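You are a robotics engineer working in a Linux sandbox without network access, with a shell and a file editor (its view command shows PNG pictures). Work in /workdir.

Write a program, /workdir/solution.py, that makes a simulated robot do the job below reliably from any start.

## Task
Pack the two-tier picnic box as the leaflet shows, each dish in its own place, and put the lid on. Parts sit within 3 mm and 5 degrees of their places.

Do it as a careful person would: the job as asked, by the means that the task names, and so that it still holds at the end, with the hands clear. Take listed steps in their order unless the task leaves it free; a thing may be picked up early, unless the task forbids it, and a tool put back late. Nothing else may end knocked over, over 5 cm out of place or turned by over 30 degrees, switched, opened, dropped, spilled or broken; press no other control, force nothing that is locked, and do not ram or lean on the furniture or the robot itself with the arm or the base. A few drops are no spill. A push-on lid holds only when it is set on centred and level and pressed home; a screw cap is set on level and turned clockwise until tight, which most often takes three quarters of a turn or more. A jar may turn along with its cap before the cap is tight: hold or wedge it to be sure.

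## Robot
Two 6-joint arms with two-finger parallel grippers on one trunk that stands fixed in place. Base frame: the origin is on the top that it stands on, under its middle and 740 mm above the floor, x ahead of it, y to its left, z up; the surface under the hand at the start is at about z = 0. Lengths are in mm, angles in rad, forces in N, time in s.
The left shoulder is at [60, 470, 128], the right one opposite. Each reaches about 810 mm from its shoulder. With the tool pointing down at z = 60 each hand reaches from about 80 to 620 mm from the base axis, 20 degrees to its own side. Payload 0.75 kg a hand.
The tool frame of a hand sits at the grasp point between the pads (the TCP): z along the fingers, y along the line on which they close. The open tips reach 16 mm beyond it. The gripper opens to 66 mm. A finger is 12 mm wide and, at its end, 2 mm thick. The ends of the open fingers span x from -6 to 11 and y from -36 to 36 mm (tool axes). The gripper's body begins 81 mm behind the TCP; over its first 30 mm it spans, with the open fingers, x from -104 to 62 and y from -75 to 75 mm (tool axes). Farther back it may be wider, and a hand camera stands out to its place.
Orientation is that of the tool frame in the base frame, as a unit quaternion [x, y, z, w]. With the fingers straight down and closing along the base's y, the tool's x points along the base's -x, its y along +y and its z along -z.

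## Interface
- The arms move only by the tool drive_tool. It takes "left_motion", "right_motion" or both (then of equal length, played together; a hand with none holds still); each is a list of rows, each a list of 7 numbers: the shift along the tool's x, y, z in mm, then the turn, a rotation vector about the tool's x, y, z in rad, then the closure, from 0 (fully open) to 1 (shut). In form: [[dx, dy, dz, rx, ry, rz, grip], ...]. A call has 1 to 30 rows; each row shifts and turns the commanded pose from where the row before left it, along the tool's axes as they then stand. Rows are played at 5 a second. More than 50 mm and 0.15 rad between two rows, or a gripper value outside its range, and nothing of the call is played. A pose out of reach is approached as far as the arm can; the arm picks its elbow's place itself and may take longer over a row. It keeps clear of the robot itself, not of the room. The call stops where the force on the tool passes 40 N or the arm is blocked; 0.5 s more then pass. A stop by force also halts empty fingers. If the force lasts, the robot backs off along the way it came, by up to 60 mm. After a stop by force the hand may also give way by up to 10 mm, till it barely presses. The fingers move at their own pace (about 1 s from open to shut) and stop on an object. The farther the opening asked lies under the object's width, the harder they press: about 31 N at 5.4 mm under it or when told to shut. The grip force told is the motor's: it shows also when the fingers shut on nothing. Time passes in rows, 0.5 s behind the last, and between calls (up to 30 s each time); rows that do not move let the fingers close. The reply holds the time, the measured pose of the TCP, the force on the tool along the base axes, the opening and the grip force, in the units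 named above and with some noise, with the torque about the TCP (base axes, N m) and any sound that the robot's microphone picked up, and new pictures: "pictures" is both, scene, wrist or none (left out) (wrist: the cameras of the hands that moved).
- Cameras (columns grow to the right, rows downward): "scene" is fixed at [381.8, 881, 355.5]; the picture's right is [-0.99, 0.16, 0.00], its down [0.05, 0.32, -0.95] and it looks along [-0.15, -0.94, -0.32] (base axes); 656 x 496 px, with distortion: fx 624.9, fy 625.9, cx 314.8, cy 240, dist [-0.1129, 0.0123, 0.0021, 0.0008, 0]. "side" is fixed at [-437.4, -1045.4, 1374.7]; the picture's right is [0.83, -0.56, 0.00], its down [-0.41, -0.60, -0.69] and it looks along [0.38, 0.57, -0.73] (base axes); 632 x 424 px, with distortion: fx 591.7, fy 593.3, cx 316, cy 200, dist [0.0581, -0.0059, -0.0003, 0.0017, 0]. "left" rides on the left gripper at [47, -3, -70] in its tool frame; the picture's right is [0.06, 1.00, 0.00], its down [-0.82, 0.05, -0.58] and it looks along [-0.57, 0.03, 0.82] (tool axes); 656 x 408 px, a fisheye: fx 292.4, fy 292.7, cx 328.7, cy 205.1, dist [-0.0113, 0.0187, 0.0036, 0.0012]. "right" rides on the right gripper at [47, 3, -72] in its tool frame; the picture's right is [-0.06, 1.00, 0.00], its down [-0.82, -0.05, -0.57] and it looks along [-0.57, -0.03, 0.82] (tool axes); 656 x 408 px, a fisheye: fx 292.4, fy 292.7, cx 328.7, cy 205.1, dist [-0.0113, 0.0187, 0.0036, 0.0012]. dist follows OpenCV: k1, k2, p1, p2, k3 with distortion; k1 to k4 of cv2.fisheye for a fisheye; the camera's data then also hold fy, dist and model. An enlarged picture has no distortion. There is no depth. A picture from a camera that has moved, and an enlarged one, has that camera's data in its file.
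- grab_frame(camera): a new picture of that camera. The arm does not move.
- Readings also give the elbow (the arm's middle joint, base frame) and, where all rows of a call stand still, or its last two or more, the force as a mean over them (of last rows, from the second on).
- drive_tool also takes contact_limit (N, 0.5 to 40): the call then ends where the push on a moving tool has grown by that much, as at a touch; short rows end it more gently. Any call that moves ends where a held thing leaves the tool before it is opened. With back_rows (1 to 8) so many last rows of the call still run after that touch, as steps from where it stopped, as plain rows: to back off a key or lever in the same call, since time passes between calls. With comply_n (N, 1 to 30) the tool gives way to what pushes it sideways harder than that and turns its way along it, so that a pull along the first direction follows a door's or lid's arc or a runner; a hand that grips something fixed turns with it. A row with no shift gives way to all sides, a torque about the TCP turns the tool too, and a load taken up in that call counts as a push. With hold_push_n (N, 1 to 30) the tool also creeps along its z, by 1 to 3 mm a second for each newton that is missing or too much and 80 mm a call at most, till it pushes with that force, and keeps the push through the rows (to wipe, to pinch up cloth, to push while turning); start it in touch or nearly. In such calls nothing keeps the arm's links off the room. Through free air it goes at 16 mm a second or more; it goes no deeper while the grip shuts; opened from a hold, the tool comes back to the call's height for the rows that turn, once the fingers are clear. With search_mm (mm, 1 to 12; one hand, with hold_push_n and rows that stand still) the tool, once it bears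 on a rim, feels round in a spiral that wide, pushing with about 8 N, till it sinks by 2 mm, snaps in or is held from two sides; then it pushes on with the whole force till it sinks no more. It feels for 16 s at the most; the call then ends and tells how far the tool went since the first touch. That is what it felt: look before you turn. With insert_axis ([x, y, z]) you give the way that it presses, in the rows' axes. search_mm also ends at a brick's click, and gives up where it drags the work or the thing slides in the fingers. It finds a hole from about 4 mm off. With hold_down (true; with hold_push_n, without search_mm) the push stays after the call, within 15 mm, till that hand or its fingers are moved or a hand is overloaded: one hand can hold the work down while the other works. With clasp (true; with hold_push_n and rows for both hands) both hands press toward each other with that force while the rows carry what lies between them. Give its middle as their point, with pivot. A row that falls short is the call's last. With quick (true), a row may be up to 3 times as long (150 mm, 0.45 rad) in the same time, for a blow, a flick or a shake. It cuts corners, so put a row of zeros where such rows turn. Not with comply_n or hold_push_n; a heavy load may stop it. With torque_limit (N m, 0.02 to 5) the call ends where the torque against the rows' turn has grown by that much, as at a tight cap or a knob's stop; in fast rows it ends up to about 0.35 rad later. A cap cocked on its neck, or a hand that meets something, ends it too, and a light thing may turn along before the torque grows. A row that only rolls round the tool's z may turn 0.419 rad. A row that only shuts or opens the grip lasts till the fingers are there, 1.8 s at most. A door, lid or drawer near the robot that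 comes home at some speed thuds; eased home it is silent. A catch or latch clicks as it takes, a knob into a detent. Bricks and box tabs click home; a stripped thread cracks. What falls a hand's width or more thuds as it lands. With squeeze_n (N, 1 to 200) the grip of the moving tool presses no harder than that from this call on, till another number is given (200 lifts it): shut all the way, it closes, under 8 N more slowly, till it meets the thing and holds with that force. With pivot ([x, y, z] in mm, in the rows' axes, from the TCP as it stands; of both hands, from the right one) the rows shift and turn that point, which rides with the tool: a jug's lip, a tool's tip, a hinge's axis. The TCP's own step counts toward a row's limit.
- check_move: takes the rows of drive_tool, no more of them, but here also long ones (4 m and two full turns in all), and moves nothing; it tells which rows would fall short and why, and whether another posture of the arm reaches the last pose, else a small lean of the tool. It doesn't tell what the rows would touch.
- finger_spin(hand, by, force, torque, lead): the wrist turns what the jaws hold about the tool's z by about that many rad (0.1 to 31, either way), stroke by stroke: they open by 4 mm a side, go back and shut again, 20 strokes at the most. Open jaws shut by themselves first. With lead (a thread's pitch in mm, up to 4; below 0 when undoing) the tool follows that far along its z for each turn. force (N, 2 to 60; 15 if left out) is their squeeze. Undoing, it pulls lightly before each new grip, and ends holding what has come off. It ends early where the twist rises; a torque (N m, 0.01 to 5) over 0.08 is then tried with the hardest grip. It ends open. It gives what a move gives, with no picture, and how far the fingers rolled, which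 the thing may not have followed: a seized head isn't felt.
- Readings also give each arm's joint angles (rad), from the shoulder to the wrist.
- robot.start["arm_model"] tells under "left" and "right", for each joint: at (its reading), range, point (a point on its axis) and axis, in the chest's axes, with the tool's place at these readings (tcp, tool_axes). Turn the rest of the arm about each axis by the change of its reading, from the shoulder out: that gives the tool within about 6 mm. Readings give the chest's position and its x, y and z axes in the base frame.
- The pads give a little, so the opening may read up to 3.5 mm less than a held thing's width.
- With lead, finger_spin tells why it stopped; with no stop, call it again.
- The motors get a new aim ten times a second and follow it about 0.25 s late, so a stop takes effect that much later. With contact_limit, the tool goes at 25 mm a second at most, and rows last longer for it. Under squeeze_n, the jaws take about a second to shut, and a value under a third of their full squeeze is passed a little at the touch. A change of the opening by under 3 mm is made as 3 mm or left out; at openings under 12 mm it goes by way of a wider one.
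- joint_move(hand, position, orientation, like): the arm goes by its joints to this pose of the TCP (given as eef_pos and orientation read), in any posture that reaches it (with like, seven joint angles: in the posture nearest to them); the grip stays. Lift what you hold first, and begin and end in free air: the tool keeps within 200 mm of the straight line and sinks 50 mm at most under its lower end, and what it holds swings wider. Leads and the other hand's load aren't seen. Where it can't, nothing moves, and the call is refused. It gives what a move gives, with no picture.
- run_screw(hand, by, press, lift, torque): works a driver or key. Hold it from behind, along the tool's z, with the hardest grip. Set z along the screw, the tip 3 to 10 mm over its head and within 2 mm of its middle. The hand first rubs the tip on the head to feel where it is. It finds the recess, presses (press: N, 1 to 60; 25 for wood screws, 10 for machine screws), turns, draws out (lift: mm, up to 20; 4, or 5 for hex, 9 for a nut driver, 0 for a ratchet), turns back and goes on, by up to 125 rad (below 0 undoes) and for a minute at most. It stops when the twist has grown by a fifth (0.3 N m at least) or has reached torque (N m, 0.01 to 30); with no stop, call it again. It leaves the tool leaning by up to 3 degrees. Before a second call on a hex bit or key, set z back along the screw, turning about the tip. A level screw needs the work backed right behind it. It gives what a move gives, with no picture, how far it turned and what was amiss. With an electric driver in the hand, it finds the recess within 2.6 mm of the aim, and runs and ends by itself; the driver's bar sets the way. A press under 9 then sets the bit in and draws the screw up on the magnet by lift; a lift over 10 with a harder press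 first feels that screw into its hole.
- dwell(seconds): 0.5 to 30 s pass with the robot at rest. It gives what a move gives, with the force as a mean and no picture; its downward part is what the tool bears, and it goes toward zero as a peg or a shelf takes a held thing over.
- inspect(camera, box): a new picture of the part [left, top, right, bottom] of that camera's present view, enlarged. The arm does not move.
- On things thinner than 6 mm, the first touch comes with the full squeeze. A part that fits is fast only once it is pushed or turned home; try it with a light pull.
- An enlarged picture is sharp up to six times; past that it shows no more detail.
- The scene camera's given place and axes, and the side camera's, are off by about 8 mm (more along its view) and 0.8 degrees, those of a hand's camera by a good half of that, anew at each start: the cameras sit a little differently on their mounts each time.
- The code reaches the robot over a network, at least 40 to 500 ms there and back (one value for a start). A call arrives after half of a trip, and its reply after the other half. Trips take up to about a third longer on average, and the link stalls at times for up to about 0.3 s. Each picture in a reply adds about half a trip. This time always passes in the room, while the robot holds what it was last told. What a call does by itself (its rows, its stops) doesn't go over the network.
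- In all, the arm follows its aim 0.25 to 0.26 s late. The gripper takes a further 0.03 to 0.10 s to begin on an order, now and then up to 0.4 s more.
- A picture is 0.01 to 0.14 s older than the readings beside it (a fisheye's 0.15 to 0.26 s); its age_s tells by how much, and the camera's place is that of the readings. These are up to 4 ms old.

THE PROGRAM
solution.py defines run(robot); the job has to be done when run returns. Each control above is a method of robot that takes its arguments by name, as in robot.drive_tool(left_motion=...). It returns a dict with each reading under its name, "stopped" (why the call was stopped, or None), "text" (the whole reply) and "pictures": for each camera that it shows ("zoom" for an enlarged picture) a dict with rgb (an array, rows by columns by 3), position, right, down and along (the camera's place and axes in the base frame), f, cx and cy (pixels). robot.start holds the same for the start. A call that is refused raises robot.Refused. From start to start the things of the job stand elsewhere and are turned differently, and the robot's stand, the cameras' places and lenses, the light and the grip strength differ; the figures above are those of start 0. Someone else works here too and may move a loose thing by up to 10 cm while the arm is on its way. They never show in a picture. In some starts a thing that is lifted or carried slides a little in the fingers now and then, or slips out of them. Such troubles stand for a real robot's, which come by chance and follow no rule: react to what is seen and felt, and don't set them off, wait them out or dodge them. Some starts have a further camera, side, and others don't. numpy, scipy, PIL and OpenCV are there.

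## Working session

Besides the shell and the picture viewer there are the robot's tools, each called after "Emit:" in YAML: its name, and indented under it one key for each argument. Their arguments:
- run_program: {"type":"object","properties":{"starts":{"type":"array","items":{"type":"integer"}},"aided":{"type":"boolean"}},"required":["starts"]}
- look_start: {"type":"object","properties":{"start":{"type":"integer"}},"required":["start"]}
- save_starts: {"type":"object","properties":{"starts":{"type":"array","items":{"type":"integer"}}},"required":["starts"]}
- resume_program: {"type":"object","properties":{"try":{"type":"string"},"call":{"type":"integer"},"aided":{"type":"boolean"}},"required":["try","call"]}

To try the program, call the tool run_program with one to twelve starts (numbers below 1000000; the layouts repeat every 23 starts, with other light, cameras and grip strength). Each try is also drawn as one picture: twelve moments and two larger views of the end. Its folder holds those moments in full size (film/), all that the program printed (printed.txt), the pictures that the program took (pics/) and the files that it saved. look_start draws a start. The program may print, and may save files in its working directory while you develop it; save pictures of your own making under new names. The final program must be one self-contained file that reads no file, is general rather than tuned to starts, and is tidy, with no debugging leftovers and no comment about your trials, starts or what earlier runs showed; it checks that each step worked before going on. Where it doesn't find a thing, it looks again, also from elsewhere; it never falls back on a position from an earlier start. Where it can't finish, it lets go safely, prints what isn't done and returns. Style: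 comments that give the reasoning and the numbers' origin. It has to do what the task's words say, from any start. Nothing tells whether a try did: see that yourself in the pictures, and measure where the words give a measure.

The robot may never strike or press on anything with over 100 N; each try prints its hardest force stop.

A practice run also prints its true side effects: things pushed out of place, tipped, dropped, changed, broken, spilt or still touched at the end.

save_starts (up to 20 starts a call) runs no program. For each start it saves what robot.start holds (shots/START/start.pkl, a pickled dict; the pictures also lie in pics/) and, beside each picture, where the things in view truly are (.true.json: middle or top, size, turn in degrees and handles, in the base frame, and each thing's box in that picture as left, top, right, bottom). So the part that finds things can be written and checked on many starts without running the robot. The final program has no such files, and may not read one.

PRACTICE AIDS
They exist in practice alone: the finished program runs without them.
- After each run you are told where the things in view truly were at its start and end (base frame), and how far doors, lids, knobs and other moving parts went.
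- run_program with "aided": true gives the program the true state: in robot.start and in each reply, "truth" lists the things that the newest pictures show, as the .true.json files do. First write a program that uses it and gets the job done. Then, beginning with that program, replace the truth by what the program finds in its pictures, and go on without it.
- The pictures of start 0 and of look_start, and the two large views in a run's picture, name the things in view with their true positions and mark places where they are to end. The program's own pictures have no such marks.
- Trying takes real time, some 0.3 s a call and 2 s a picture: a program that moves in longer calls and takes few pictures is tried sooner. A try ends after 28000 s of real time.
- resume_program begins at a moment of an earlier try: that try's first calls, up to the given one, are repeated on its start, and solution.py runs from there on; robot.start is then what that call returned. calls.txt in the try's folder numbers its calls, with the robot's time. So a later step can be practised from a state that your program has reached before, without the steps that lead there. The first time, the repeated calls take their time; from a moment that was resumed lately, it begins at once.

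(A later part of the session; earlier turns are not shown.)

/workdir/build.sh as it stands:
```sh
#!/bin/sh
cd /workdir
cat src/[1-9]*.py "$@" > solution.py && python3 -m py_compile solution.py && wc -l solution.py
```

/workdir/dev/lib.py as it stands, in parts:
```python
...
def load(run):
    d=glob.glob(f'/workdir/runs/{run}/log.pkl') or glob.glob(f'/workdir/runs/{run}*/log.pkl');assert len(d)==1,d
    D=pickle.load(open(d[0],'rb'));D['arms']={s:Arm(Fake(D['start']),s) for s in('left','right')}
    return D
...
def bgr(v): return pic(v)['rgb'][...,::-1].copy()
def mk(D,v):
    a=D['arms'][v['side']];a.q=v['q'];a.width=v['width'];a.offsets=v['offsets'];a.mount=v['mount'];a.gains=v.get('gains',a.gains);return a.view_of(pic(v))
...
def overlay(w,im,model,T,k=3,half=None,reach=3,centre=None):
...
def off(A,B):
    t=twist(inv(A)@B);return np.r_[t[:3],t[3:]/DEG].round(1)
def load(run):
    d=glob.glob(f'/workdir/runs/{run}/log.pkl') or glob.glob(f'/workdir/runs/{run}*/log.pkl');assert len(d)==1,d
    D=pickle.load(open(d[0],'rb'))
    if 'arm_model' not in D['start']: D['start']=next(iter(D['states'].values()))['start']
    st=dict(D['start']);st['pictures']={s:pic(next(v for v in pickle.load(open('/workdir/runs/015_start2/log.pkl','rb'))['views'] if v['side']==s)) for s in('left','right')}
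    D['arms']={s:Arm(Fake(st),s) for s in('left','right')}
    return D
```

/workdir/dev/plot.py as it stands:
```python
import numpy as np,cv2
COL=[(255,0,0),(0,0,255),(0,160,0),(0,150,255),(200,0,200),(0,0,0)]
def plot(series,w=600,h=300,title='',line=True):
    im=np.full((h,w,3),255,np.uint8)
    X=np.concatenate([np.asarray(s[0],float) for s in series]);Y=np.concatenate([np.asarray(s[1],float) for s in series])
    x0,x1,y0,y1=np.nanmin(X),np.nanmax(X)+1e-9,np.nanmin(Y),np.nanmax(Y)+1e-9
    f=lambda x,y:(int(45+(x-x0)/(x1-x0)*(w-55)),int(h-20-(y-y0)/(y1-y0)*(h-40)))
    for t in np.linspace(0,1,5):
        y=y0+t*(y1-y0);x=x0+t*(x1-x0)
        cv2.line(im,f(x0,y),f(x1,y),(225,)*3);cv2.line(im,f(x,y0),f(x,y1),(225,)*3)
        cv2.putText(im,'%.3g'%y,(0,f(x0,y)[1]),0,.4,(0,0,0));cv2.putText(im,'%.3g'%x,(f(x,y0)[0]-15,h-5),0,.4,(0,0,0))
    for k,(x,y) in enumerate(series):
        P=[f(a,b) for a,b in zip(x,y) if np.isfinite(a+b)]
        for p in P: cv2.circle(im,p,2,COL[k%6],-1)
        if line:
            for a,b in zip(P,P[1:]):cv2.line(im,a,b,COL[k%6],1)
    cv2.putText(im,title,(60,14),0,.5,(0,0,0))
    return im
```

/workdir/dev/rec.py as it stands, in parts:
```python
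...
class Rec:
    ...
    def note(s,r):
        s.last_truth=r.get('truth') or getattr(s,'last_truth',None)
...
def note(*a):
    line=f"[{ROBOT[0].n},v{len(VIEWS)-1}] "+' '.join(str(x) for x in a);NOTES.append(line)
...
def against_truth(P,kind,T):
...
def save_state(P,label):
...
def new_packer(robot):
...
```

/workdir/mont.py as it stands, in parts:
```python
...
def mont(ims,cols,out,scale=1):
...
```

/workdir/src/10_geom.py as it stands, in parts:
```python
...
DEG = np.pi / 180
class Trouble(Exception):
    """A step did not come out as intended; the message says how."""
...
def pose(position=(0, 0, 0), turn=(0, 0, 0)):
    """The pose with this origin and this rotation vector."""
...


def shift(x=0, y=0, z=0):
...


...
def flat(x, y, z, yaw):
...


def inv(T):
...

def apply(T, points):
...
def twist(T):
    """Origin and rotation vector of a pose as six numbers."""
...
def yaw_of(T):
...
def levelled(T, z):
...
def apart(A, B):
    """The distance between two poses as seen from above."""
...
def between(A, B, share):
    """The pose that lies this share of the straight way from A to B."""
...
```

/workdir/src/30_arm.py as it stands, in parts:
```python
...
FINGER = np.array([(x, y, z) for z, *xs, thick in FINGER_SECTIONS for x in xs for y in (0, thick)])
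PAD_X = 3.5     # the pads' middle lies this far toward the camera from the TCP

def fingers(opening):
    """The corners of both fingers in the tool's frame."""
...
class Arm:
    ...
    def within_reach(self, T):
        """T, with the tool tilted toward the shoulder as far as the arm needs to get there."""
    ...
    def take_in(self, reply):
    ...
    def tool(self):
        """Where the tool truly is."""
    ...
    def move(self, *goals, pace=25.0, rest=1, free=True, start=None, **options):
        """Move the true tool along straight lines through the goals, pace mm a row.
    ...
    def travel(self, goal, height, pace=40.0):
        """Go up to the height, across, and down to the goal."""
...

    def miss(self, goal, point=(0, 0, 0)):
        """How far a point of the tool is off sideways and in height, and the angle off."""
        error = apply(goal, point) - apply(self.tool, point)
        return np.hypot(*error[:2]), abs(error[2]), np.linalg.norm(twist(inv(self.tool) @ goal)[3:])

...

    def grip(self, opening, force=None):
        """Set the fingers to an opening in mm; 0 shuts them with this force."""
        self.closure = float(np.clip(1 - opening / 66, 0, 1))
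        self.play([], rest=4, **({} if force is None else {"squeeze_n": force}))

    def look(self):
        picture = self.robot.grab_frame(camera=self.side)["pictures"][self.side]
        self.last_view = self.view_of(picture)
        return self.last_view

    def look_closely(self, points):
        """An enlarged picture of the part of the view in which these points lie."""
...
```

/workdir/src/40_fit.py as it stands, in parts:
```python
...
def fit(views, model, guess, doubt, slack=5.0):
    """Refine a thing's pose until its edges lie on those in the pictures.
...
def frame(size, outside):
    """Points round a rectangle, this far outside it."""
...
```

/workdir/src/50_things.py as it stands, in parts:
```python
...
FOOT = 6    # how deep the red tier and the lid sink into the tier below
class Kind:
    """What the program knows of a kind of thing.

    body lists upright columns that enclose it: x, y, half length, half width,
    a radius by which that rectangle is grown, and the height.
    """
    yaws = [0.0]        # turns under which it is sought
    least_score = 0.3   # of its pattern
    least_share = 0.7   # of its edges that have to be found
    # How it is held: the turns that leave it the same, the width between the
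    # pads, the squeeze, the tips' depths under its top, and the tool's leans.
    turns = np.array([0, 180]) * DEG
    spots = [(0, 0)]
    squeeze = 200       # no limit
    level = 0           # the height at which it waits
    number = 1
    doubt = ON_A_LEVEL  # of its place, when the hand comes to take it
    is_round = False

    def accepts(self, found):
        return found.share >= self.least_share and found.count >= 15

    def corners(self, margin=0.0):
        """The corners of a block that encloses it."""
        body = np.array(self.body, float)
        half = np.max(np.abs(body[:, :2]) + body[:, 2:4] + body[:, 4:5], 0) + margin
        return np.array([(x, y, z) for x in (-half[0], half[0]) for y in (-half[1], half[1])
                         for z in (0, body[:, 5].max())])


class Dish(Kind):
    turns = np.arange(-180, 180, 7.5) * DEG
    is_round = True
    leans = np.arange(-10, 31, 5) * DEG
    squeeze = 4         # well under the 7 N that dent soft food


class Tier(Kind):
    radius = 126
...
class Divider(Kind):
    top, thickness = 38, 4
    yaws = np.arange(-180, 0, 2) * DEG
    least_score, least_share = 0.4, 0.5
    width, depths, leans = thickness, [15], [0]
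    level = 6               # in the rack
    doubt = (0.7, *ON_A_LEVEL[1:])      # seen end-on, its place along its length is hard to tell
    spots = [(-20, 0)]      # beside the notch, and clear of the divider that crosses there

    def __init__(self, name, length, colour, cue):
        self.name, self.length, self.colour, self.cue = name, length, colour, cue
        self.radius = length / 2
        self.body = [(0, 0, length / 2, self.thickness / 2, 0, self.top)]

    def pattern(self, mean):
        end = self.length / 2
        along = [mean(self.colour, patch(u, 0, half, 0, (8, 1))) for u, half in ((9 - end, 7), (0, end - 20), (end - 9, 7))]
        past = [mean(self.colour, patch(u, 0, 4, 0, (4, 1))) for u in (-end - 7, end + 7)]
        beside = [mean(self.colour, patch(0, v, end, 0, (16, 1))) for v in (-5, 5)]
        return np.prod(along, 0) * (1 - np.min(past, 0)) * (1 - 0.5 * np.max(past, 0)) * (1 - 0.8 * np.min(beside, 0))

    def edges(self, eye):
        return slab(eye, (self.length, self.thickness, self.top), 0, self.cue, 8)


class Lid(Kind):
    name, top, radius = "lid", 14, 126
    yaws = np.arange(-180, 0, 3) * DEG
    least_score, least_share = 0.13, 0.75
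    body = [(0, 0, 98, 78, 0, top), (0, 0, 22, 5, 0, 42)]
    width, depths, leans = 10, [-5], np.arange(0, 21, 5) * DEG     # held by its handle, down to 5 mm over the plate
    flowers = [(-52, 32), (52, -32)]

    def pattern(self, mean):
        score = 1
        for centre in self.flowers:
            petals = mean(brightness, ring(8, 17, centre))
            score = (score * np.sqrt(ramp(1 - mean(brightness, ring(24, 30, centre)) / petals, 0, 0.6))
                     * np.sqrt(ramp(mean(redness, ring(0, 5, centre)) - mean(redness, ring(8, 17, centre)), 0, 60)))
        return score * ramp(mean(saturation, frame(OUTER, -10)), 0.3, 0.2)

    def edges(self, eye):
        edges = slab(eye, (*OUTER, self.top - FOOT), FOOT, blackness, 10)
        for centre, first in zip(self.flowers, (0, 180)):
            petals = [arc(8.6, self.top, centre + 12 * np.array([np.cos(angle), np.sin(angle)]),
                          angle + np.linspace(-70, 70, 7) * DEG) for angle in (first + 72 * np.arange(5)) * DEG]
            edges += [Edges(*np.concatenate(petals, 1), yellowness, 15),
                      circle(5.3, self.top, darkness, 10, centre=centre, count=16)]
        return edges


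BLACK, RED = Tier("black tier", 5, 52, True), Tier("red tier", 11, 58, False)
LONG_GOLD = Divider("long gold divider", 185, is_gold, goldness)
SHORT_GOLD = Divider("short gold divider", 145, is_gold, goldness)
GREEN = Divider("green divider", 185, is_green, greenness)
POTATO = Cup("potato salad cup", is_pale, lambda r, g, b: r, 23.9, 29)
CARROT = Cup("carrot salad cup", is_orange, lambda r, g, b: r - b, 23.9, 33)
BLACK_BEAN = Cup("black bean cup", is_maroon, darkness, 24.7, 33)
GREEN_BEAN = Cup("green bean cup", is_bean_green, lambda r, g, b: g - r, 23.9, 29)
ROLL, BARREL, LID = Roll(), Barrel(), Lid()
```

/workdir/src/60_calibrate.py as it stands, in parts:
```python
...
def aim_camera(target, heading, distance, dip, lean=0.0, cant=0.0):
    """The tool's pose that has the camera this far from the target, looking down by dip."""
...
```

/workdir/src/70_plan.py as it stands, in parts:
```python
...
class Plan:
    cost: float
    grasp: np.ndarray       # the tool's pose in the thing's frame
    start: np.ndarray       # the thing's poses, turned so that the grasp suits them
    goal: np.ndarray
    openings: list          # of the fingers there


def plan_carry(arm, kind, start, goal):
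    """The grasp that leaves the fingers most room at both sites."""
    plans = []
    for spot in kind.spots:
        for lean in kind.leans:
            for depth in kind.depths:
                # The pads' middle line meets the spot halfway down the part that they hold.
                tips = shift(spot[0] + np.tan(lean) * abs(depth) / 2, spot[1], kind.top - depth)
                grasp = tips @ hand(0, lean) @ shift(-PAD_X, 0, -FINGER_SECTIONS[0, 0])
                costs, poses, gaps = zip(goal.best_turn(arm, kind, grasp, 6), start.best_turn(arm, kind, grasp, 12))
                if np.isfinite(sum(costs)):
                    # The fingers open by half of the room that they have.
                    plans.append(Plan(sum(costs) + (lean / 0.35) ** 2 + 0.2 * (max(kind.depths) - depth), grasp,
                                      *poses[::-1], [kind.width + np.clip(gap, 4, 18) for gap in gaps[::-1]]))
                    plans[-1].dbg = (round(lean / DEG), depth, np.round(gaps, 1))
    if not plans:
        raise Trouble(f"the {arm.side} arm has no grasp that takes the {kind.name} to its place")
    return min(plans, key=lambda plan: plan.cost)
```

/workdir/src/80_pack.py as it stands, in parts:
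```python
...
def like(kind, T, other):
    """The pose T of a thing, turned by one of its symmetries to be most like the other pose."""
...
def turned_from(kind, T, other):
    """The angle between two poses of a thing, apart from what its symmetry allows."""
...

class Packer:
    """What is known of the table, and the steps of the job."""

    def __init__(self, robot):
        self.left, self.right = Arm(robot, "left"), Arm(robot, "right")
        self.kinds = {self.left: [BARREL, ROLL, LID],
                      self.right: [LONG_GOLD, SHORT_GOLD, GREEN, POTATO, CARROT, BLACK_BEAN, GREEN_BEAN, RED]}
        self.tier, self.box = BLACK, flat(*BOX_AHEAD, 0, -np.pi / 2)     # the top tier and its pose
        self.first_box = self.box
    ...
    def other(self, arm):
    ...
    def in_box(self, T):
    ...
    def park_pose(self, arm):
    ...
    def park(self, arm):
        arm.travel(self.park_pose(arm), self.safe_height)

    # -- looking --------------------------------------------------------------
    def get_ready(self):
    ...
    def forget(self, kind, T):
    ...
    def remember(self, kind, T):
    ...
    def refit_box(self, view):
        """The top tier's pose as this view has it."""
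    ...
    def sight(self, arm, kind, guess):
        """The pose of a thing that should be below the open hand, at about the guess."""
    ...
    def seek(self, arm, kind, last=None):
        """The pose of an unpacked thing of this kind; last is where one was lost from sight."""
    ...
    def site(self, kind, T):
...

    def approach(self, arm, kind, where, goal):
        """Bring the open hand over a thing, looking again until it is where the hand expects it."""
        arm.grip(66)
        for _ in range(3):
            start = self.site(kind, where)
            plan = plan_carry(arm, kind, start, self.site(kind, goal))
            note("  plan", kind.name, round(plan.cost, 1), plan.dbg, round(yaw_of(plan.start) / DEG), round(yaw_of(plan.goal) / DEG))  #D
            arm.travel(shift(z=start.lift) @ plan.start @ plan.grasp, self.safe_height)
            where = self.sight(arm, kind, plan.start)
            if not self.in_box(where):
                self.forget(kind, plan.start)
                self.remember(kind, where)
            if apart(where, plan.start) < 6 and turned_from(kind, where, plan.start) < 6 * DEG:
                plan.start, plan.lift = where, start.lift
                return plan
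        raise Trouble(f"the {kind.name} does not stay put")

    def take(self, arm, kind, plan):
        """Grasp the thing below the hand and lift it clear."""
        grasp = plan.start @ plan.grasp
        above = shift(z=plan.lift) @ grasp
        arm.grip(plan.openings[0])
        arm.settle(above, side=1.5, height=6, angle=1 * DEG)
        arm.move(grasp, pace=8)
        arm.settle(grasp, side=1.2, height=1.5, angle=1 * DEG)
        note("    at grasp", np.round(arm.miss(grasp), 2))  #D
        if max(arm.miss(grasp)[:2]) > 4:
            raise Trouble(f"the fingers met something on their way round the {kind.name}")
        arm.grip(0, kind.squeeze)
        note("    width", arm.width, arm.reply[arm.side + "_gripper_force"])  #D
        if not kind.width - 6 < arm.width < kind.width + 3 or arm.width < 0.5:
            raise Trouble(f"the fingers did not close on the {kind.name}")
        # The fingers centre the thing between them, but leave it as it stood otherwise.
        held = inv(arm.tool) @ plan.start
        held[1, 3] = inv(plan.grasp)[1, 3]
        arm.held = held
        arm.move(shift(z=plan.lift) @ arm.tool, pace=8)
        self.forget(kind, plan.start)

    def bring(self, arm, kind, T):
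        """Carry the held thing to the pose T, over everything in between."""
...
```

```bash
cd /workdir && cat > dev/t32.py <<'E'
exec(open('dev/lib.py').read())
D=load('022');V=D['views']
LID.flowers=[(-51,31.2),(51,-31.2)]
u=V[14];T0=u['tool']@u['held']
for top in(15,16,17,18):
    LID.top=top
    f=fit([mk(D,V[15])],LID.edges,T0,(6,6,6,.02,.02,.03),8);print(top,f.count,round(f.share,2),off(T0,f.pose))
LID.top=17
f=fit([mk(D,V[15])],LID.edges,T0,(6,6,6,.02,.02,.03),8)
a=overlay(mk(D,V[15]),bgr(V[15]),LID.edges,f.pose,k=1.5)
b=bgr(V[19])[360:630,280:440];b=cv2.resize(b,None,fx=3.6,fy=3.6,interpolation=cv2.INTER_CUBIC);b=(255*(b/255.)**.6).astype(np.uint8)
w=mk(D,V[19]);l=[x for x in D['log'] if x[0]<=150][-1][3]
A=D['arms']['left'];A.take_in(l);A.offsets=u['offsets'];T=A.tool@u['held'];c=apply(T,LID.corners());print(np.sort(((c-w.pose[:3,3])@w.pose[:3,2])))
mont([a,b],2,'v/a.png',1)
E
python3 dev/t32.py
```

```text
15 86 0.55 [-0.1 -0.3  6.3 -0.1 -0.5 -0.6]
16 87 0.56 [-1.5  1.4  3.8 -0.1 -0.1 -0.5]
17 87 0.56 [-2.6  3.   1.4 -0.1  0.1 -0.4]
18 89 0.57 [-4.   4.6 -1.  -0.   0.4 -0.2]Traceback (most recent call last):
  File "/workdir/dev/t32.py", line 13, in <module>
    A=D['arms']['left'];A.take_in(l);A.offsets=u['offsets'];T=A.tool@u['held'];c=apply(T,LID.corners());print(np.sort(((c-w.pose[:3,3])@w.pose[:3,2])))
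                        ~~~~~~~~~^^^
  File "/workdir/src/30_arm.py", line 109, in take_in
    self.read = shift(*reply[self.side + "_eef_pos"])
                       ~~~~~^^^^^^^^^^^^^^^^^^^^^^^^
KeyError: 'left_eef_pos'
```

View /workdir/v/a.png

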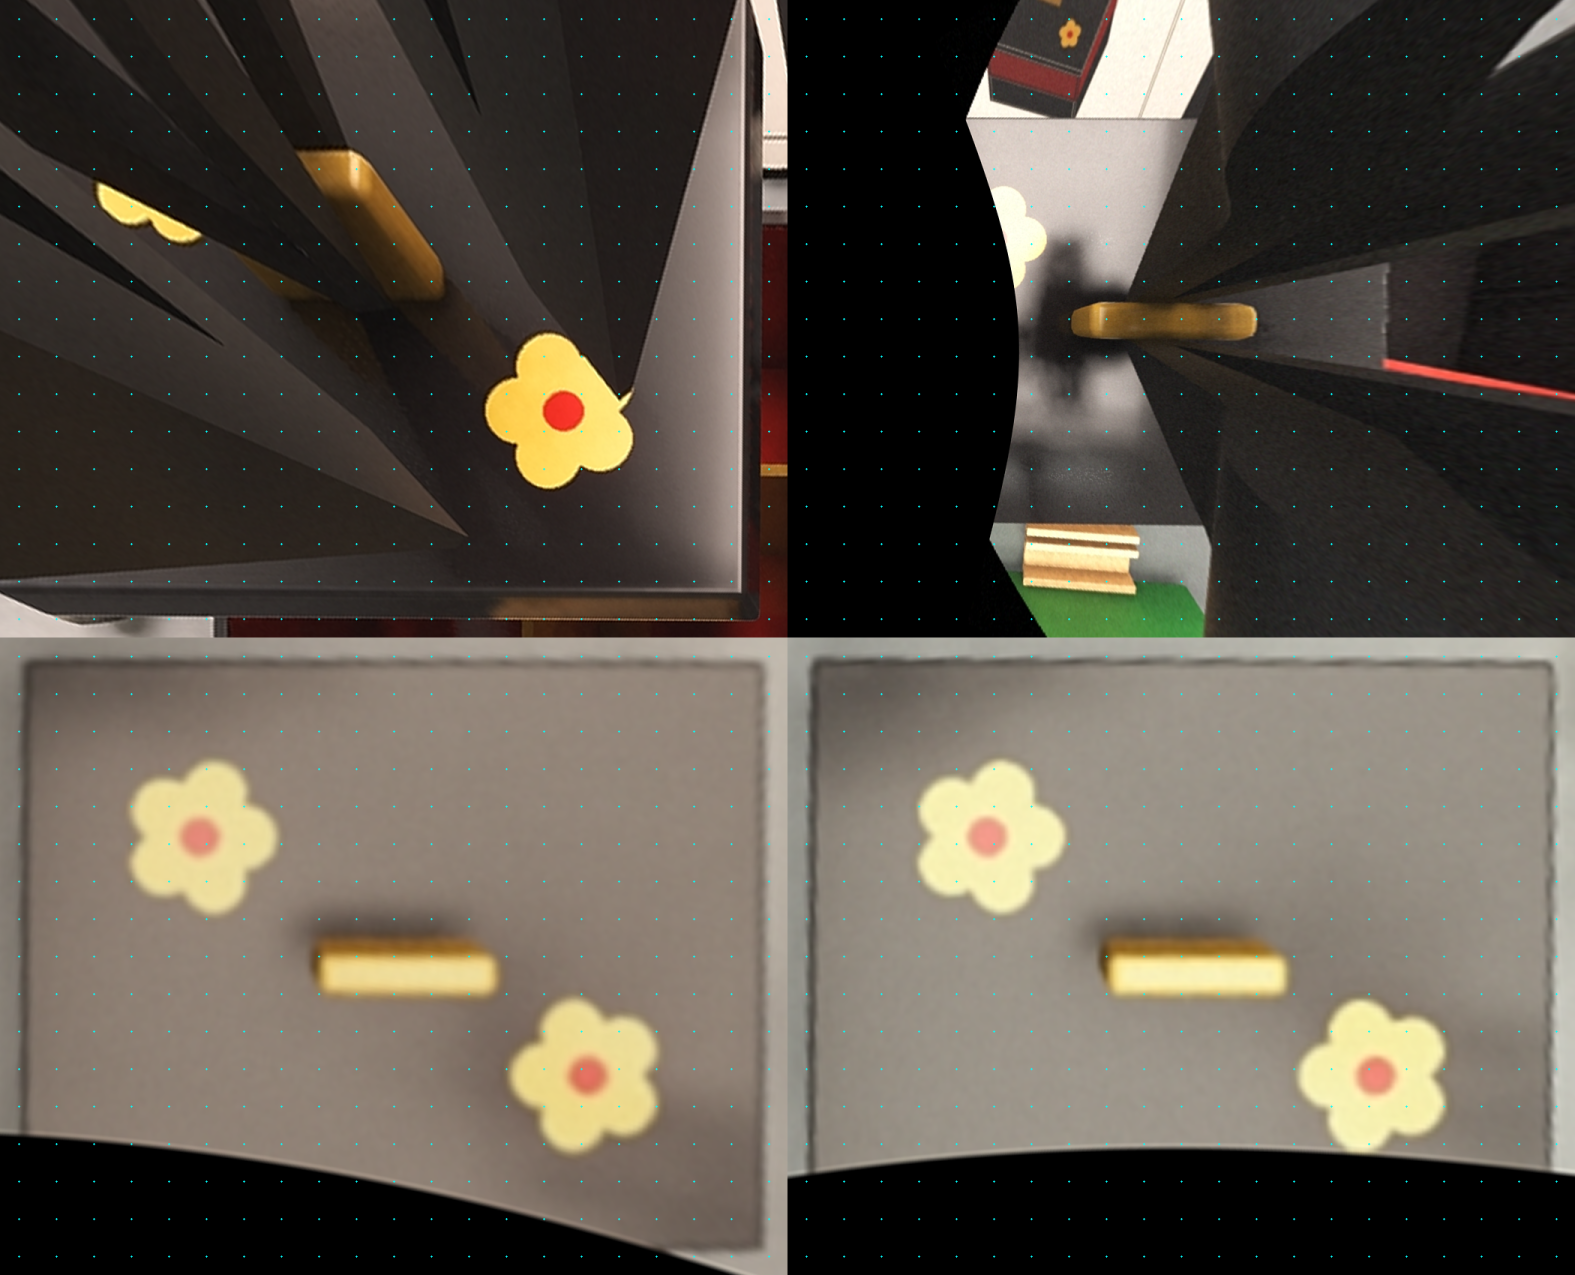

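```bash
cd /workdir && cat > dev/t32.py <<'E'
exec(open('dev/lib.py').read())
D=load('022');V=D['views']
LID.flowers=[(-51,31.2),(51,-31.2)]
u=V[14];T0=u['tool']@u['held']
t=[t for t in V[13]['truth'] if 'lid' in t['name']][0];print(t)
G=flat(*t['centre'][:2],0,t['yaw']*DEG)
for top in(15,16,17,18):
    LID.top=top
    f=fit([mk(D,V[15]),mk(D,V[14])],LID.edges,T0,(6,6,6,.02,.02,.03),8);print(top,f.count,round(f.share,2),off(T0,f.pose))
    g=fit([mk(D,V[13])],LID.edges,G,(6,6,6,.02,.02,.03),8);print('   ',g.count,round(g.share,2),off(G,g.pose),twist(g.pose))
LID.top=16
f=fit([mk(D,V[15]),mk(D,V[14])],LID.edges,T0,(6,6,6,.02,.02,.03),8)
a=overlay(mk(D,V[15]),bgr(V[15]),LID.edges,f.pose,k=1.3)
b=bgr(V[19])[360:630,280:440];b=cv2.resize(b,None,fx=3,fy=3,interpolation=cv2.INTER_CUBIC);b=(255*(b/255.)**.6).astype(np.uint8)
w=mk(D,V[19]);l=[x for x in D['log'] if x[0]<=150 and 'left_eef_pos' in x[3]][-1][3]
A=D['arms']['left'];A.take_in(l);A.offsets=u['offsets'];T=A.tool@u['held'];c=apply(T,LID.corners());print(np.sort(((c-w.pose[:3,3])@w.pose[:3,2])))
mont([a,b],2,'v/a.png',1)
E
python3 dev/t32.py
```

```text
{'name': 'black lid', 'centre': [113.0, 244.0, 21.0], 'size': [196.0, 156.0, 42.0], 'yaw': -90.0, 'tilt': 0, 'foot_top_z': [0.0, 42.0]}
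15 105 0.52 [-1.7  0.9  3.6 -0.2 -0.8  0.1]
    127 0.95 [ 2.3  3.4  3.5  0.1  0.  -1. ] [116.43 241.68   3.53   0.    -0.    -1.59]
16 108 0.53 [-1.7  1.2  2.6 -0.6 -0.6 -0.2]
    127 0.95 [ 2.3  3.4  2.5  0.1  0.  -1. ] [116.43 241.68   2.53   0.    -0.    -1.59]
17 106 0.51 [-2.   1.6  1.4 -1.1 -0.2 -0.4]
    127 0.95 [ 2.3  3.4  1.5  0.1  0.  -1. ] [116.43 241.68   1.53   0.    -0.    -1.59]
18 109 0.53 [-2.2  2.   0.4 -1.5 -0.  -0.5]
    127 0.95 [ 2.3  3.4  0.5  0.1  0.  -1. ] [116.44 241.68   0.53   0.    -0.    -1.59]
[197.17 200.86 298.34 302.03 345.36 349.05 446.53 450.22]
```

View /workdir/v/a.png

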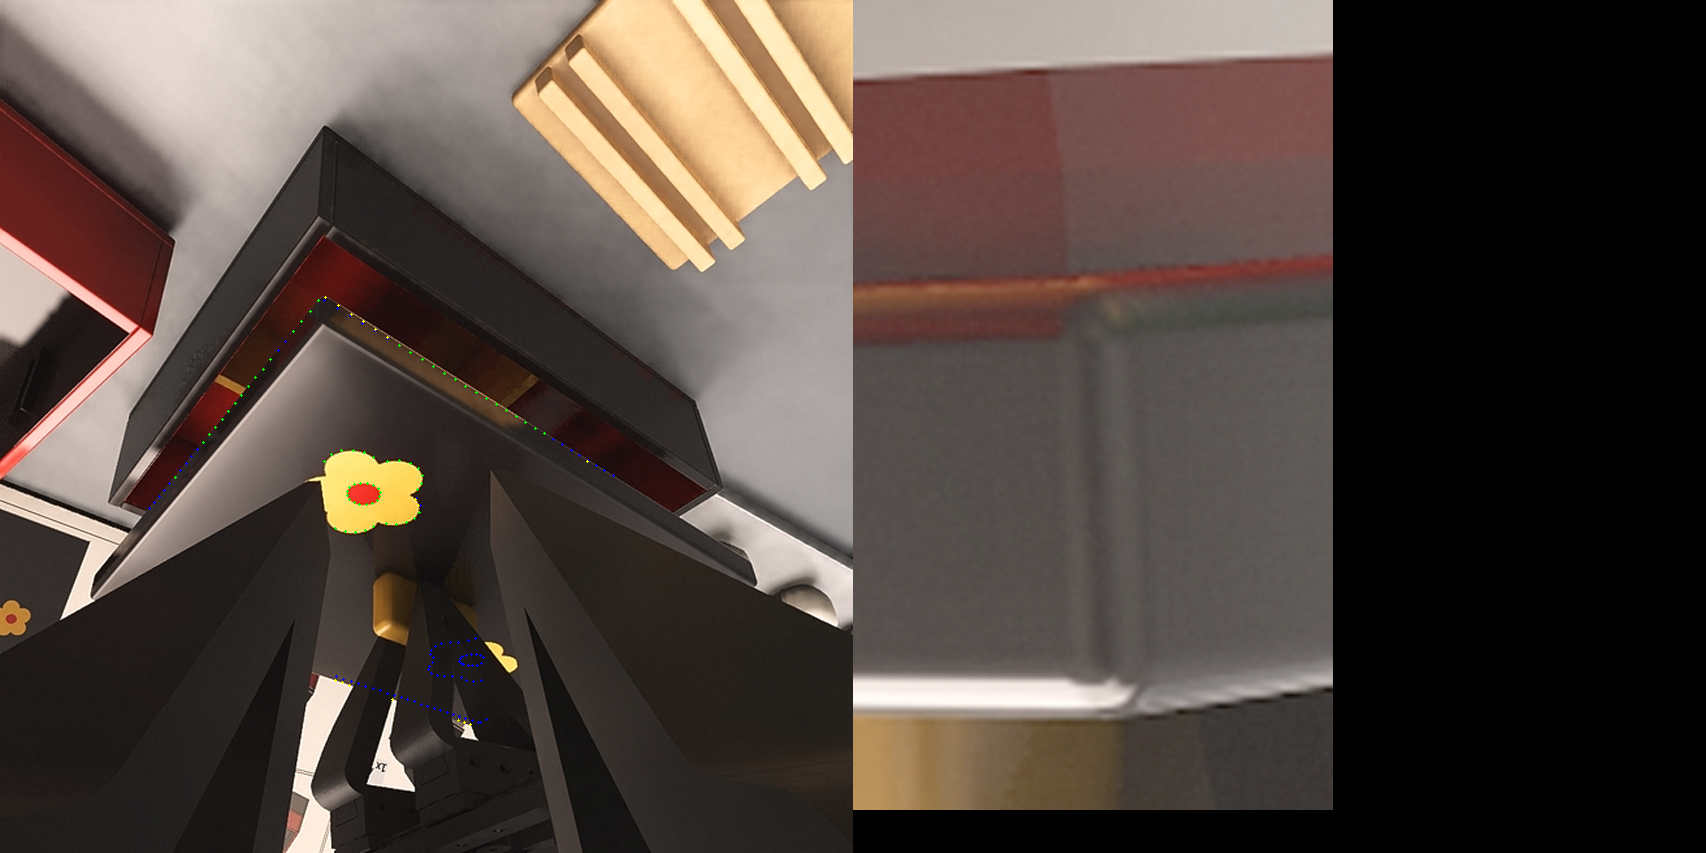

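```bash
cd /workdir && python3 - <<'E'
p='src/50_things.py';s=open(p).read()
s=s.replace('name, top, radius = "lid", 14, 126','name, top, radius = "lid", 18, 126').replace("flowers = [(-52, 32), (52, -32)]","flowers = [(-51, 31.2), (51, -31.2)]")
s=s.replace('''    is_round = False

    def accepts''','''    play = (4, 4, 4, 0.04, 0.04, 0.02)      # how far it may have shifted in the fingers
    is_round = False

    def accepts''')
s=s.replace('''    squeeze = 4         # well under the 7 N that dent soft food
''','''    squeeze = 4         # well under the 7 N that dent soft food
    # Between flat pads a thing can slide along them and swing, but hardly move otherwise.
    play = (4, 1, 3, 0.01, 0.03, 0.05)
''')
s=s.replace('''    spots = [(-20, 0)]      # beside''','''    play = (4, 1, 3, 0.01, 0.05, 0.01)
    spots = [(-20, 0)]      # beside''')
s=s.replace("least_score, least_share = 0.13, 0.75","least_score, least_share = 0.13, 0.6")
open(p,'w').write(s)

p='src/70_plan.py';s=open(p).read()
s=s.replace('''    openings: list          # of the fingers there
''','''    openings: list          # of the fingers there
    lifts: list             # how far the thing has to rise there to be clear
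''')
s=s.replace("[kind.width + np.clip(gap, 4, 18) for gap in gaps[::-1]]))","[kind.width + np.clip(gap, 4, 18) for gap in gaps[::-1]],\n                                      [start.lift, goal.lift]))")
s=s.replace("np.round(gaps, 1))\n","np.round(gaps, 1))  #D\n")
open(p,'w').write(s)

p='src/30_arm.py';s=open(p).read()
a=s.index("    def miss(self");b=s.index("    def grip(self")
s=s[:a]+'''    def miss(self, goal, points=NEAR_TCP):
        """How far these points of the tool are off at most, sideways and in height."""
        error = apply(goal, points) - apply(self.tool, points)
        return np.hypot(error[:, 0], error[:, 1]).max(), np.abs(error[:, 2]).max()

    def settle(self, goal, side, height, points=NEAR_TCP):
        """Correct the tool's pose until the readings put it that near to the goal."""
        for _ in range(6):
            if np.all(np.array(self.miss(goal, points)) < (side, height)):
                break
            self.move(goal)
        else: note("      unsettled", np.round(self.miss(goal, points), 1).tolist())  #D

'''+s[b:]
s=s.replace('''PAD_X = 3.5''','''# The fingers' rail and the gripper's body with its cameras, as blocks in the tool's frame.
HAND_BLOCKS = [np.array([(x, y, z) for x in xs for y in (-half, half) for z in zs])
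               for xs, half, zs in (((-25, 25), 80, (-70, -110)), ((-115, 62), 25, (-76, -200)))]
NEAR_TCP = np.array([(-15, 0, 10), (15, 0, 10)])
PAD_X = 3.5''')
s=s.replace('''    def look(self):
        picture''','''    def holds(self, kind):
        """Whether the fingers, told to shut, rest on something as wide as this thing."""
        # The pads give and the paper cups do, by up to 6 mm together.
        return self.closure == 1 and max(kind.width - 6, 1) < self.width < kind.width + 3

    def hide_in(self, view):
        """Mark what this hand covers in the other hand's view."""
        for part in fingers(self.width) + HAND_BLOCKS:
            view.cover(apply(self.tool, part))

    def look(self):
        picture''')
open(p,'w').write(s)

p='src/80_pack.py';s=open(p).read()
a=s.index("    def approach(self")
s=s[:a]+'''    def approach(self, arm, kind, where, goal):
        """Bring the open hand over a thing, looking again until it is where the hand expects it."""
        self.park(self.other(arm))
        arm.grip(66)
        for _ in range(3):
            plan = plan_carry(arm, kind, self.site(kind, where), self.site(kind, goal))
            note("  plan", kind.name, round(plan.cost, 1), plan.dbg, round(yaw_of(plan.start) / DEG), round(yaw_of(plan.goal) / DEG))  #D
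            arm.travel(shift(z=plan.lifts[0]) @ plan.start @ plan.grasp, self.safe_height)
            where = self.sight(arm, kind, plan.start)
            if not self.in_box(where):
                self.forget(kind, plan.start)
                self.remember(kind, where)
            if apart(where, plan.start) < 6 and turned_from(kind, where, plan.start) < 6 * DEG:
                plan.start = where
                return plan
        raise Trouble("it does not stay put")

    def take(self, arm, kind, plan):
        """Grasp the thing below the hand and lift it clear."""
        grasp = plan.start @ plan.grasp
        arm.grip(plan.openings[0])
        arm.settle(shift(z=plan.lifts[0]) @ grasp, 1.6, 6)
        arm.move(grasp, pace=8)
        arm.settle(grasp, 1.3, 1.6)
        note("    at grasp", np.round(arm.miss(grasp), 2))  #D
        if max(arm.miss(grasp)) > 4:
            raise Trouble("the fingers met something on their way round it")
        arm.grip(0, kind.squeeze)
        note("    width", arm.width, arm.reply[arm.side + "_gripper_force"])  #D
        if not arm.holds(kind):
            raise Trouble("the fingers did not close on it")
        # The fingers centre the thing between them, but leave it as it stood otherwise.
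        held = inv(arm.tool) @ plan.start
        held[1, 3] = inv(plan.grasp)[1, 3]
        arm.held = held
        arm.move(shift(z=plan.lifts[0]) @ arm.tool, pace=8)

    def bring(self, arm, T):
        """Carry the held thing to the pose T, over everything in between."""
        below = arm.tool[2, 3] - (arm.tool @ arm.held)[2, 3]
        arm.travel(T @ inv(arm.held), max(self.top, RED.top) + 12 + below, pace=25)

    def put(self, arm, *poses, **options):
        """Move the held thing along straight lines through these poses."""
        arm.move(*(T @ inv(arm.held) for T in poses), **options)

    def let_go(self, arm, opening, lift):
        """Open the fingers, draw them straight up, and open them fully."""
        arm.grip(opening)
        arm.held = None
        arm.move(arm.within_reach(shift(z=lift) @ arm.tool), pace=8)
        arm.grip(66)

    def back_off(self, arm, kind, plan):
        """Free the hand after a trouble; returns where to look for the thing."""
        last = plan.start
        if arm.held is not None:
            arm.grip(0)     # if the thing has gone, the fingers now shut
            if arm.holds(kind):
                self.bring(arm, shift(z=plan.lifts[0]) @ plan.start)
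                self.put(arm, shift(z=-1.5) @ plan.start, pace=5, free=False)
            else:
                last = arm.tool @ arm.held
        self.let_go(arm, max(arm.width, plan.openings[0]), max(self.safe_height - arm.tool[2, 3], 0))
        return last

    # -- dishes -----------------------------------------------------------------

    def set_dish(self, arm, kind, plan):
        """Set the held dish down in its place; returns where it is seen to stand."""
        place, lift = inv(self.box) @ plan.goal, plan.lifts[1]
        self.bring(arm, shift(z=lift) @ plan.goal)
        view = arm.look()
        found = fit([view], kind.edges, arm.tool @ arm.held, kind.play)
        note("    in hand", found.count, round(found.share, 2), off(arm.tool @ arm.held, found.pose), against_truth(self, kind, found.pose))  #D
        arm.held = inv(arm.tool) @ found.pose
        view.cover(apply(found.pose, kind.corners()))
        self.box = self.refit_box(view)
        goal = self.box @ place @ inv(arm.held)
        arm.settle(shift(z=lift) @ goal, 1.6, 5)
        arm.move(shift(z=3) @ goal, pace=6)
        arm.settle(shift(z=3) @ goal, 1, 2)
        arm.move(shift(z=-1.5) @ goal, pace=2, free=False)
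        note("    down", off(self.box @ place, arm.tool @ arm.held))  #D
        self.let_go(arm, plan.openings[1], lift)
        return self.sight(arm, kind, self.box @ place)

    # -- parts that fit closely ---------------------------------------------------

    def post(self, eye, kind):
        """Set the idle hand's camera where it sees the box past the other hand, and measure the box.

        The camera then stays still, so its errors drop out of what it tells of a part against the box.
        """
        heading = 110 if kind is LID else -60 if kind is RED else -45
        # With this lean the box shows above the camera's own fingers.
        T = aim_camera((*self.box[:2, 3], self.rim + 10), heading * DEG, 330, 42 * DEG, 36 * DEG)
        if apart(eye.tool, T) > 20:
            eye.travel(T, self.safe_height)
        self.box = self.refit_box(self.close_view(eye))

    def close_view(self, eye):
        corners = apply(self.box, self.tier.corners())[1::2]
        view = eye.look_closely(np.vstack([corners - (0, 0, 15), corners + (0, 0, 70)]))
        self.other(eye).hide_in(view)
        return view

    def watch(self, arm, kind):
        """Have the other hand's camera tell how the part lies in the fingers; returns its pose."""
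        guess = arm.tool @ arm.held
        found = fit([self.close_view(self.other(arm))], kind.edges, guess, kind.play, slack=8)
        note("    watch", found.count, round(found.share, 2), "vs guess", off(guess, found.pose), "in box", off(self.box, found.pose), against_truth(self, kind, found.pose))  #D
        if found.count < 30 or found.share < 0.4:
            raise Trouble("it does not lie in the fingers as it should")
        arm.held = inv(arm.tool) @ found.pose
        return found.pose

    def aim(self, arm, kind, T, pace=4):
        """Move the held part to T, and correct that until all its corners are there."""
        self.put(arm, T, pace=pace)
        arm.settle(T @ inv(arm.held), 1.4, 2, apply(arm.held, kind.corners()[::2]))

    def enter_divider(self, arm, kind, place):
        """Lower the held divider into its slots; returns whether it went home."""
        at_rim = shift(z=self.tier.top - self.tier.floor) @ place
        self.bring(arm, shift(z=14) @ self.box @ at_rim)
        self.post(self.other(arm), kind)
        self.watch(arm, kind)
        # It is only 1 mm shorter than the room for it. So its far end dips in
        # first, 4 mm short of the wall, and slides up to that; then the near end fits.
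        at_rim, slope = self.box @ at_rim, pose(turn=(0, 12 / kind.length, 0))
        self.aim(arm, kind, at_rim @ shift(x=-4, z=10) @ slope)
        self.aim(arm, kind, at_rim @ shift(x=-4, z=1) @ slope)
        self.put(arm, at_rim @ shift(x=1.2, z=1) @ slope, at_rim @ shift(x=1.2, z=-7), pace=1.5, free=False)
        if highest_corner(kind, self.watch(arm, kind), at_rim) > -2:
            return False
        self.put(arm, shift(z=-3) @ self.box @ place, pace=3, free=False)
        note("    down", off(self.box @ place, arm.tool @ arm.held), arm.reply[arm.side + "_wrist_force"])  #D
        return highest_corner(kind, arm.tool @ arm.held, self.box @ place) < 4

    def enter_cover(self, arm, kind, place):
        """Lower the red tier or the lid into the rim below; returns whether it went home."""
        # It waits to one side while the box is measured, since it hides the rim afterwards.
        self.bring(arm, shift(y=arm.sign * 140, z=30) @ self.box @ place)
        self.post(self.other(arm), kind)
        goal = self.box @ place
        self.put(arm, shift(z=30) @ goal, shift(z=FOOT + 12) @ goal)
        self.watch(arm, kind)
        # Its foot has a chamfer of 2 mm, which guides it from there.
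        self.aim(arm, kind, shift(z=FOOT + 4) @ goal)
        self.put(arm, shift(z=-3) @ goal, pace=2, free=False)
        note("    down", off(goal, arm.tool @ arm.held), arm.reply[arm.side + "_wrist_force"])  #D
        return highest_corner(kind, self.watch(arm, kind), goal) < FOOT - 2

    def set_part(self, arm, kind, plan):
        """Seat the held divider, tier or lid; returns where it is seen to lie."""
        place = inv(self.box) @ plan.goal
        enter = self.enter_divider if isinstance(kind, Divider) else self.enter_cover
        if not any(enter(arm, kind, place) for _ in range(5)):
            raise Trouble("it does not go home")
        guess = arm.tool @ arm.held
        self.let_go(arm, kind.width + 10, 60)
        views = [self.close_view(self.other(arm))]
        if isinstance(kind, Divider):
            # From the side alone, a divider's height cannot be told from its distance.
            views.append(arm.look())
            views[1].pose = self.box @ inv(self.refit_box(views[1])) @ views[1].pose
        found = fit(views, kind.edges, guess, (3, 3, 4, 0.02, 0.04, 0.02))
        note("    seen", found.count, round(found.share, 2), off(self.box @ place, found.pose), against_truth(self, kind, found.pose))  #D
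        if found.count < 30 or found.share < 0.4:
            raise Trouble("it is not where it was put")
        return found.pose

    # -- the job --------------------------------------------------------------------

    def is_home(self, kind, T, place):
        """Whether a thing at T is in its place, with a margin for what the cameras miss by."""
        goal = self.box @ place
        if isinstance(kind, Dish):
            return apart(T, goal) < 1.8 and turned_from(kind, T, goal) < 3 * DEG
        # A part that has gone down cannot be off sideways: the box has given way instead.
        return apart(T, goal) < 4 and highest_corner(kind, T, goal) < 3

    def move_to_place(self, arm, kind, place, where=None):
        """Take a thing to its place in the top tier's frame, trying again after any trouble."""
        last = None
        for _ in range(6):
            plan = None
            try:
                where = self.seek(arm, kind, last) if where is None else where
                plan = self.approach(arm, kind, where, self.box @ place)
                self.take(arm, kind, plan)
                self.forget(kind, plan.start)
                where = (self.set_dish if isinstance(kind, Dish) else self.set_part)(arm, kind, plan)
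                note("  result", off(self.box @ place, like(kind, where, self.box @ place)))  #D
                if self.is_home(kind, where, place):
                    return where
            except Trouble as trouble:
                print(f"{kind.name}: {trouble}")
                note("  TROUBLE", trouble)  #D
                last, where = where if plan is None else self.back_off(arm, kind, plan), None
        raise Trouble(f"the {kind.name} is not in its place")

    def pack(self, kind, place, by_way_of=None):
        """Pack one thing. Where its arm cannot reach the place, it leaves it for the other at by_way_of."""
        TAG[0] = kind.name  #D
        arm, where = self.left if kind in self.kinds[self.left] else self.right, None
        if by_way_of is not None:
            where, arm = self.move_to_place(arm, kind, by_way_of), self.other(arm)
        where = self.move_to_place(arm, kind, place, where)
        self.to_pack.remove(kind)
        self.packed.append((kind, place))
        if kind is RED:
            self.tier, self.packed = RED, []
            self.box = like(RED, levelled(where, BLACK.top - FOOT), self.box)
        self.top = max(self.top, where[2, 3] + kind.corners()[:, 2].max())
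        save_state(self, f"{kind.name} {self.to_pack.count(kind)}")  #D
'''
s=s.replace('''class Packer:''','''def highest_corner(kind, T, goal):
    """How far a thing at T stands above its goal at most."""
    return apply(inv(goal) @ T, kind.corners()[::2])[:, 2].max()


class Packer:''')
s=s.replace('''        arm.travel(self.park_pose(arm), self.safe_height)
''','''        if apart(arm.tool, self.park_pose(arm)) > 40:
            arm.travel(self.park_pose(arm), self.safe_height)
''')
open(p,'w').write(s)
E
cat > src/90_run.py <<'E'


# The leaflet's steps: each thing with its x, y and turn in its tier's frame, in
# which x runs to the robot's right and y away from it. The left arm cannot get
# its fingers down at the two rightmost places, so a last number gives the x at
# which it leaves the dish for the right arm.
LEAFLET = [([(LONG_GOLD, 0, 0, 0), (SHORT_GOLD, 0, 0, 90), (POTATO, -47.5, 37.5, 0), (CARROT, 47.5, 37.5, 0),
             (BLACK_BEAN, -47.5, -37.5, 0), (GREEN_BEAN, 47.5, -37.5, 0)], RED),
           ([(GREEN, 0, 0, 0), (BARREL, 58, -37.5, 90, 0), (BARREL, 0, -37.5, 90), (BARREL, -58, -37.5, 90),
             (ROLL, 66, 37.5, 0, 0), (ROLL, 22, 37.5, 0), (ROLL, -22, 37.5, 0), (ROLL, -66, 37.5, 0)], LID)]
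E
cat > dev/e15.py <<'E'
def steps():
    for contents,cover in LEAFLET:
        for c in contents: yield c
        yield (cover,)
def go(P,first=0,last=99):
    for c in list(steps())[first:last]:
        k=c[0]
        if len(c)==1: P.pack(k,shift(z=P.tier.top-FOOT))
        else: P.pack(k,*(flat(x,c[2],P.tier.floor,c[3]*DEG) for x in(c[1],*c[4:])))
def body(robot):
    P=new_packer(robot);P.get_ready();save_state(P,'ready');go(P);P.park(P.left);P.park(P.right)
E
./build.sh dev/rec.py dev/e15.py
```

```text
1569 solution.py
```

Emit:
run_program:
  starts: [3,12]
  aided: true

```text
start 3: the program ran to its end; ended at 309 s after 154 calls; force stops 0; side effects: none; picture: runs/023_start3/film.png
truly, at the start (base frame, mm): red tier middle [381.0, -231.0, 29.0], turned -101.0 degrees; black lid middle [113.0, 244.0, 21.0], turned -90.0 degrees; long gold divider middle [165.0, -8.0, 25.0], turned -94.0 degrees; short gold divider middle [205.0, -11.0, 25.0], turned -94.0 degrees; green divider middle [125.0, -5.0, 25.0], turned -94.0 degrees; black bean cup middle [225.0, -170.0, 17.0], turned 91.0 degrees; green bean cup middle [209.0, -318.0, 17.0], turned 86.0 degrees; potato salad cup middle [102.0, -194.0, 17.0], turned 116.0 degrees; carrot salad cup middle [307.0, -461.0, 17.0], turned 86.0 degrees; rice barrel middle [332.0, 196.0, 19.0], turned -82.0 degrees; rice barrel middle [328.0, 270.0, 19.0], turned -89.0 degrees; rice barrel middle [323.0, 345.0, 19.0], turned -84.0 degrees; sushi roll middle [413.0, 180.0, 18.0], turned 94.0 degrees; sushi roll middle [409.0, 244.0, 18.0], turned 164.0 degrees; sushi roll middle [404.0, 307.0, 18.0], turned -126.0 degrees; sushi roll middle [400.0, 371.0, 18.0], turned -56.0 degrees
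truly, at the end (base frame, mm): red tier middle [381.0, -231.0, 29.0], turned -101.0 degrees; black lid middle [113.0, 244.0, 21.0], turned -90.0 degrees; long gold divider middle [165.0, -8.0, 25.0], turned -94.0 degrees; short gold divider middle [205.0, -11.0, 25.0], turned -94.0 degrees; green divider middle [125.0, -5.0, 25.0], turned -94.0 degrees; black bean cup middle [225.0, -170.0, 17.0], turned 91.0 degrees; green bean cup middle [209.0, -318.0, 17.0], turned 86.0 degrees; potato salad cup middle [102.0, -194.0, 17.0], turned 116.0 degrees; carrot salad cup middle [307.0, -461.0, 17.0], turned 86.0 degrees; rice barrel middle [332.0, 196.0, 19.0], turned -82.0 degrees; rice barrel middle [328.0, 270.0, 19.0], turned -89.0 degrees; rice barrel middle [323.0, 345.0, 19.0], turned -84.0 degrees; sushi roll middle [413.0, 180.0, 18.0], turned 94.0 degrees; sushi roll middle [409.0, 244.0, 18.0], turned 164.0 degrees; sushi roll middle [404.0, 307.0, 18.0], turned -126.0 degrees; sushi roll middle [400.0, 371.0, 18.0], turned -56.0 degrees
long gold divider: no long gold divider is to be seen
long gold divider: no long gold divider is to be seen
long gold divider: no long gold divider is to be seen
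long gold divider: no long gold divider is to be seen
long gold divider: no long gold divider is to be seen
long gold divider: no long gold divider is to be seen
_ready();save_state(P,'ready');go(P);P.park(P.left);P.park(P.right)
                                                            ~~^^^
  File "solution.py", line 1567, in go
    else: P.pack(k,*(flat(x,c[2],P.tier.floor,c[3]*DEG) for x in(c[1],*c[4:])))
          ~~~~~~^^^^^^^^^^^^^^^^^^^^^^^^^^^^^^^^^^^^^^^^^^^^^^^^^^^^^^^^^^^^^^^
  File "solution.py", line 1466, in pack
    where = self.move_to_place(arm, kind, place, where)
  File "solution.py", line 1458, in move_to_place
    raise Trouble(f"the {kind.name} is not in its place")
<run_path>.Trouble: the long gold divider is not in its place

start 12: the program ran to its end; ended at 495 s after 256 calls; force stops 0; side effects: none; picture: runs/023_start12/film.png
truly, at the start (base frame, mm): red tier middle [381.0, -266.0, 29.0], turned -98.0 degrees; black lid middle [121.0, 240.0, 21.0], turned -84.0 degrees; long gold divider middle [162.0, 20.0, 25.0], turned -93.0 degrees; short gold divider middle [202.0, 17.0, 25.0], turned -93.0 degrees; green divider middle [122.0, 22.0, 25.0], turned -93.0 degrees; black bean cup middle [140.0, -164.0, 17.0], turned 67.0 degrees; green bean cup middle [116.0, -330.0, 17.0], turned 59.0 degrees; potato salad cup middle [236.0, -186.0, 17.0], turned 114.0 degrees; carrot salad cup middle [202.0, -367.0, 17.0], turned 72.0 degrees; rice barrel middle [301.0, 238.0, 19.0], turned -95.0 degrees; rice barrel middle [312.0, 312.0, 19.0], turned -102.0 degrees; rice barrel middle [324.0, 386.0, 19.0], turned -97.0 degrees; sushi roll middle [376.0, 205.0, 18.0], turned 81.0 degrees; sushi roll middle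 [385.0, 268.0, 18.0], turned 151.0 degrees; sushi roll middle [395.0, 331.0, 18.0], turned -139.0 degrees; sushi roll middle [405.0, 395.0, 18.0], turned -69.0 degrees
truly, at the end (base frame, mm): red tier middle [381.0, -266.0, 29.0], turned -98.0 degrees; black lid middle [121.0, 240.0, 21.0], turned -84.0 degrees; long gold divider middle [338.0, -1.0, 24.0], turned -90.0 degrees; short gold divider middle [337.0, -1.0, 24.0], turned 180.0 degrees; green divider middle [122.0, 22.0, 25.0], turned -94.0 degrees; black bean cup middle [140.0, -164.0, 17.0], turned 67.0 degrees; green bean cup middle [116.0, -330.0, 17.0], turned 59.0 degrees; potato salad cup middle [373.0, 45.0, 22.0], turned 78.0 degrees; carrot salad cup middle [202.0, -367.0, 17.0], turned 72.0 degrees; rice barrel middle [301.0, 238.0, 19.0], turned -95.0 degrees; rice barrel middle [312.0, 312.0, 19.0], turned -102.0 degrees; rice barrel middle [324.0, 386.0, 19.0], turned -97.0 degrees; sushi roll middle [376.0, 205.0, 18.0], turned 81.0 degrees; sushi roll middle [385.0, 268.0, 18.0], turned 151.0 degrees; sushi roll middle [395.0, 331.0, 18.0], turned -139.0 degrees; sushi roll middle [405.0, 395.0, 18.0], turned -69.0 degrees
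t_ready();save_state(P,'ready');go(P);P.park(P.left);P.park(P.right)
                                                            ~~^^^
  File "solution.py", line 1567, in go
    else: P.pack(k,*(flat(x,c[2],P.tier.floor,c[3]*DEG) for x in(c[1],*c[4:])))
          ~~~~~~^^^^^^^^^^^^^^^^^^^^^^^^^^^^^^^^^^^^^^^^^^^^^^^^^^^^^^^^^^^^^^^
  File "solution.py", line 1466, in pack
    where = self.move_to_place(arm, kind, place, where)
  File "solution.py", line 1458, in move_to_place
    raise Trouble(f"the {kind.name} is not in its place")
<run_path>.Trouble: the potato salad cup is not in its place
```

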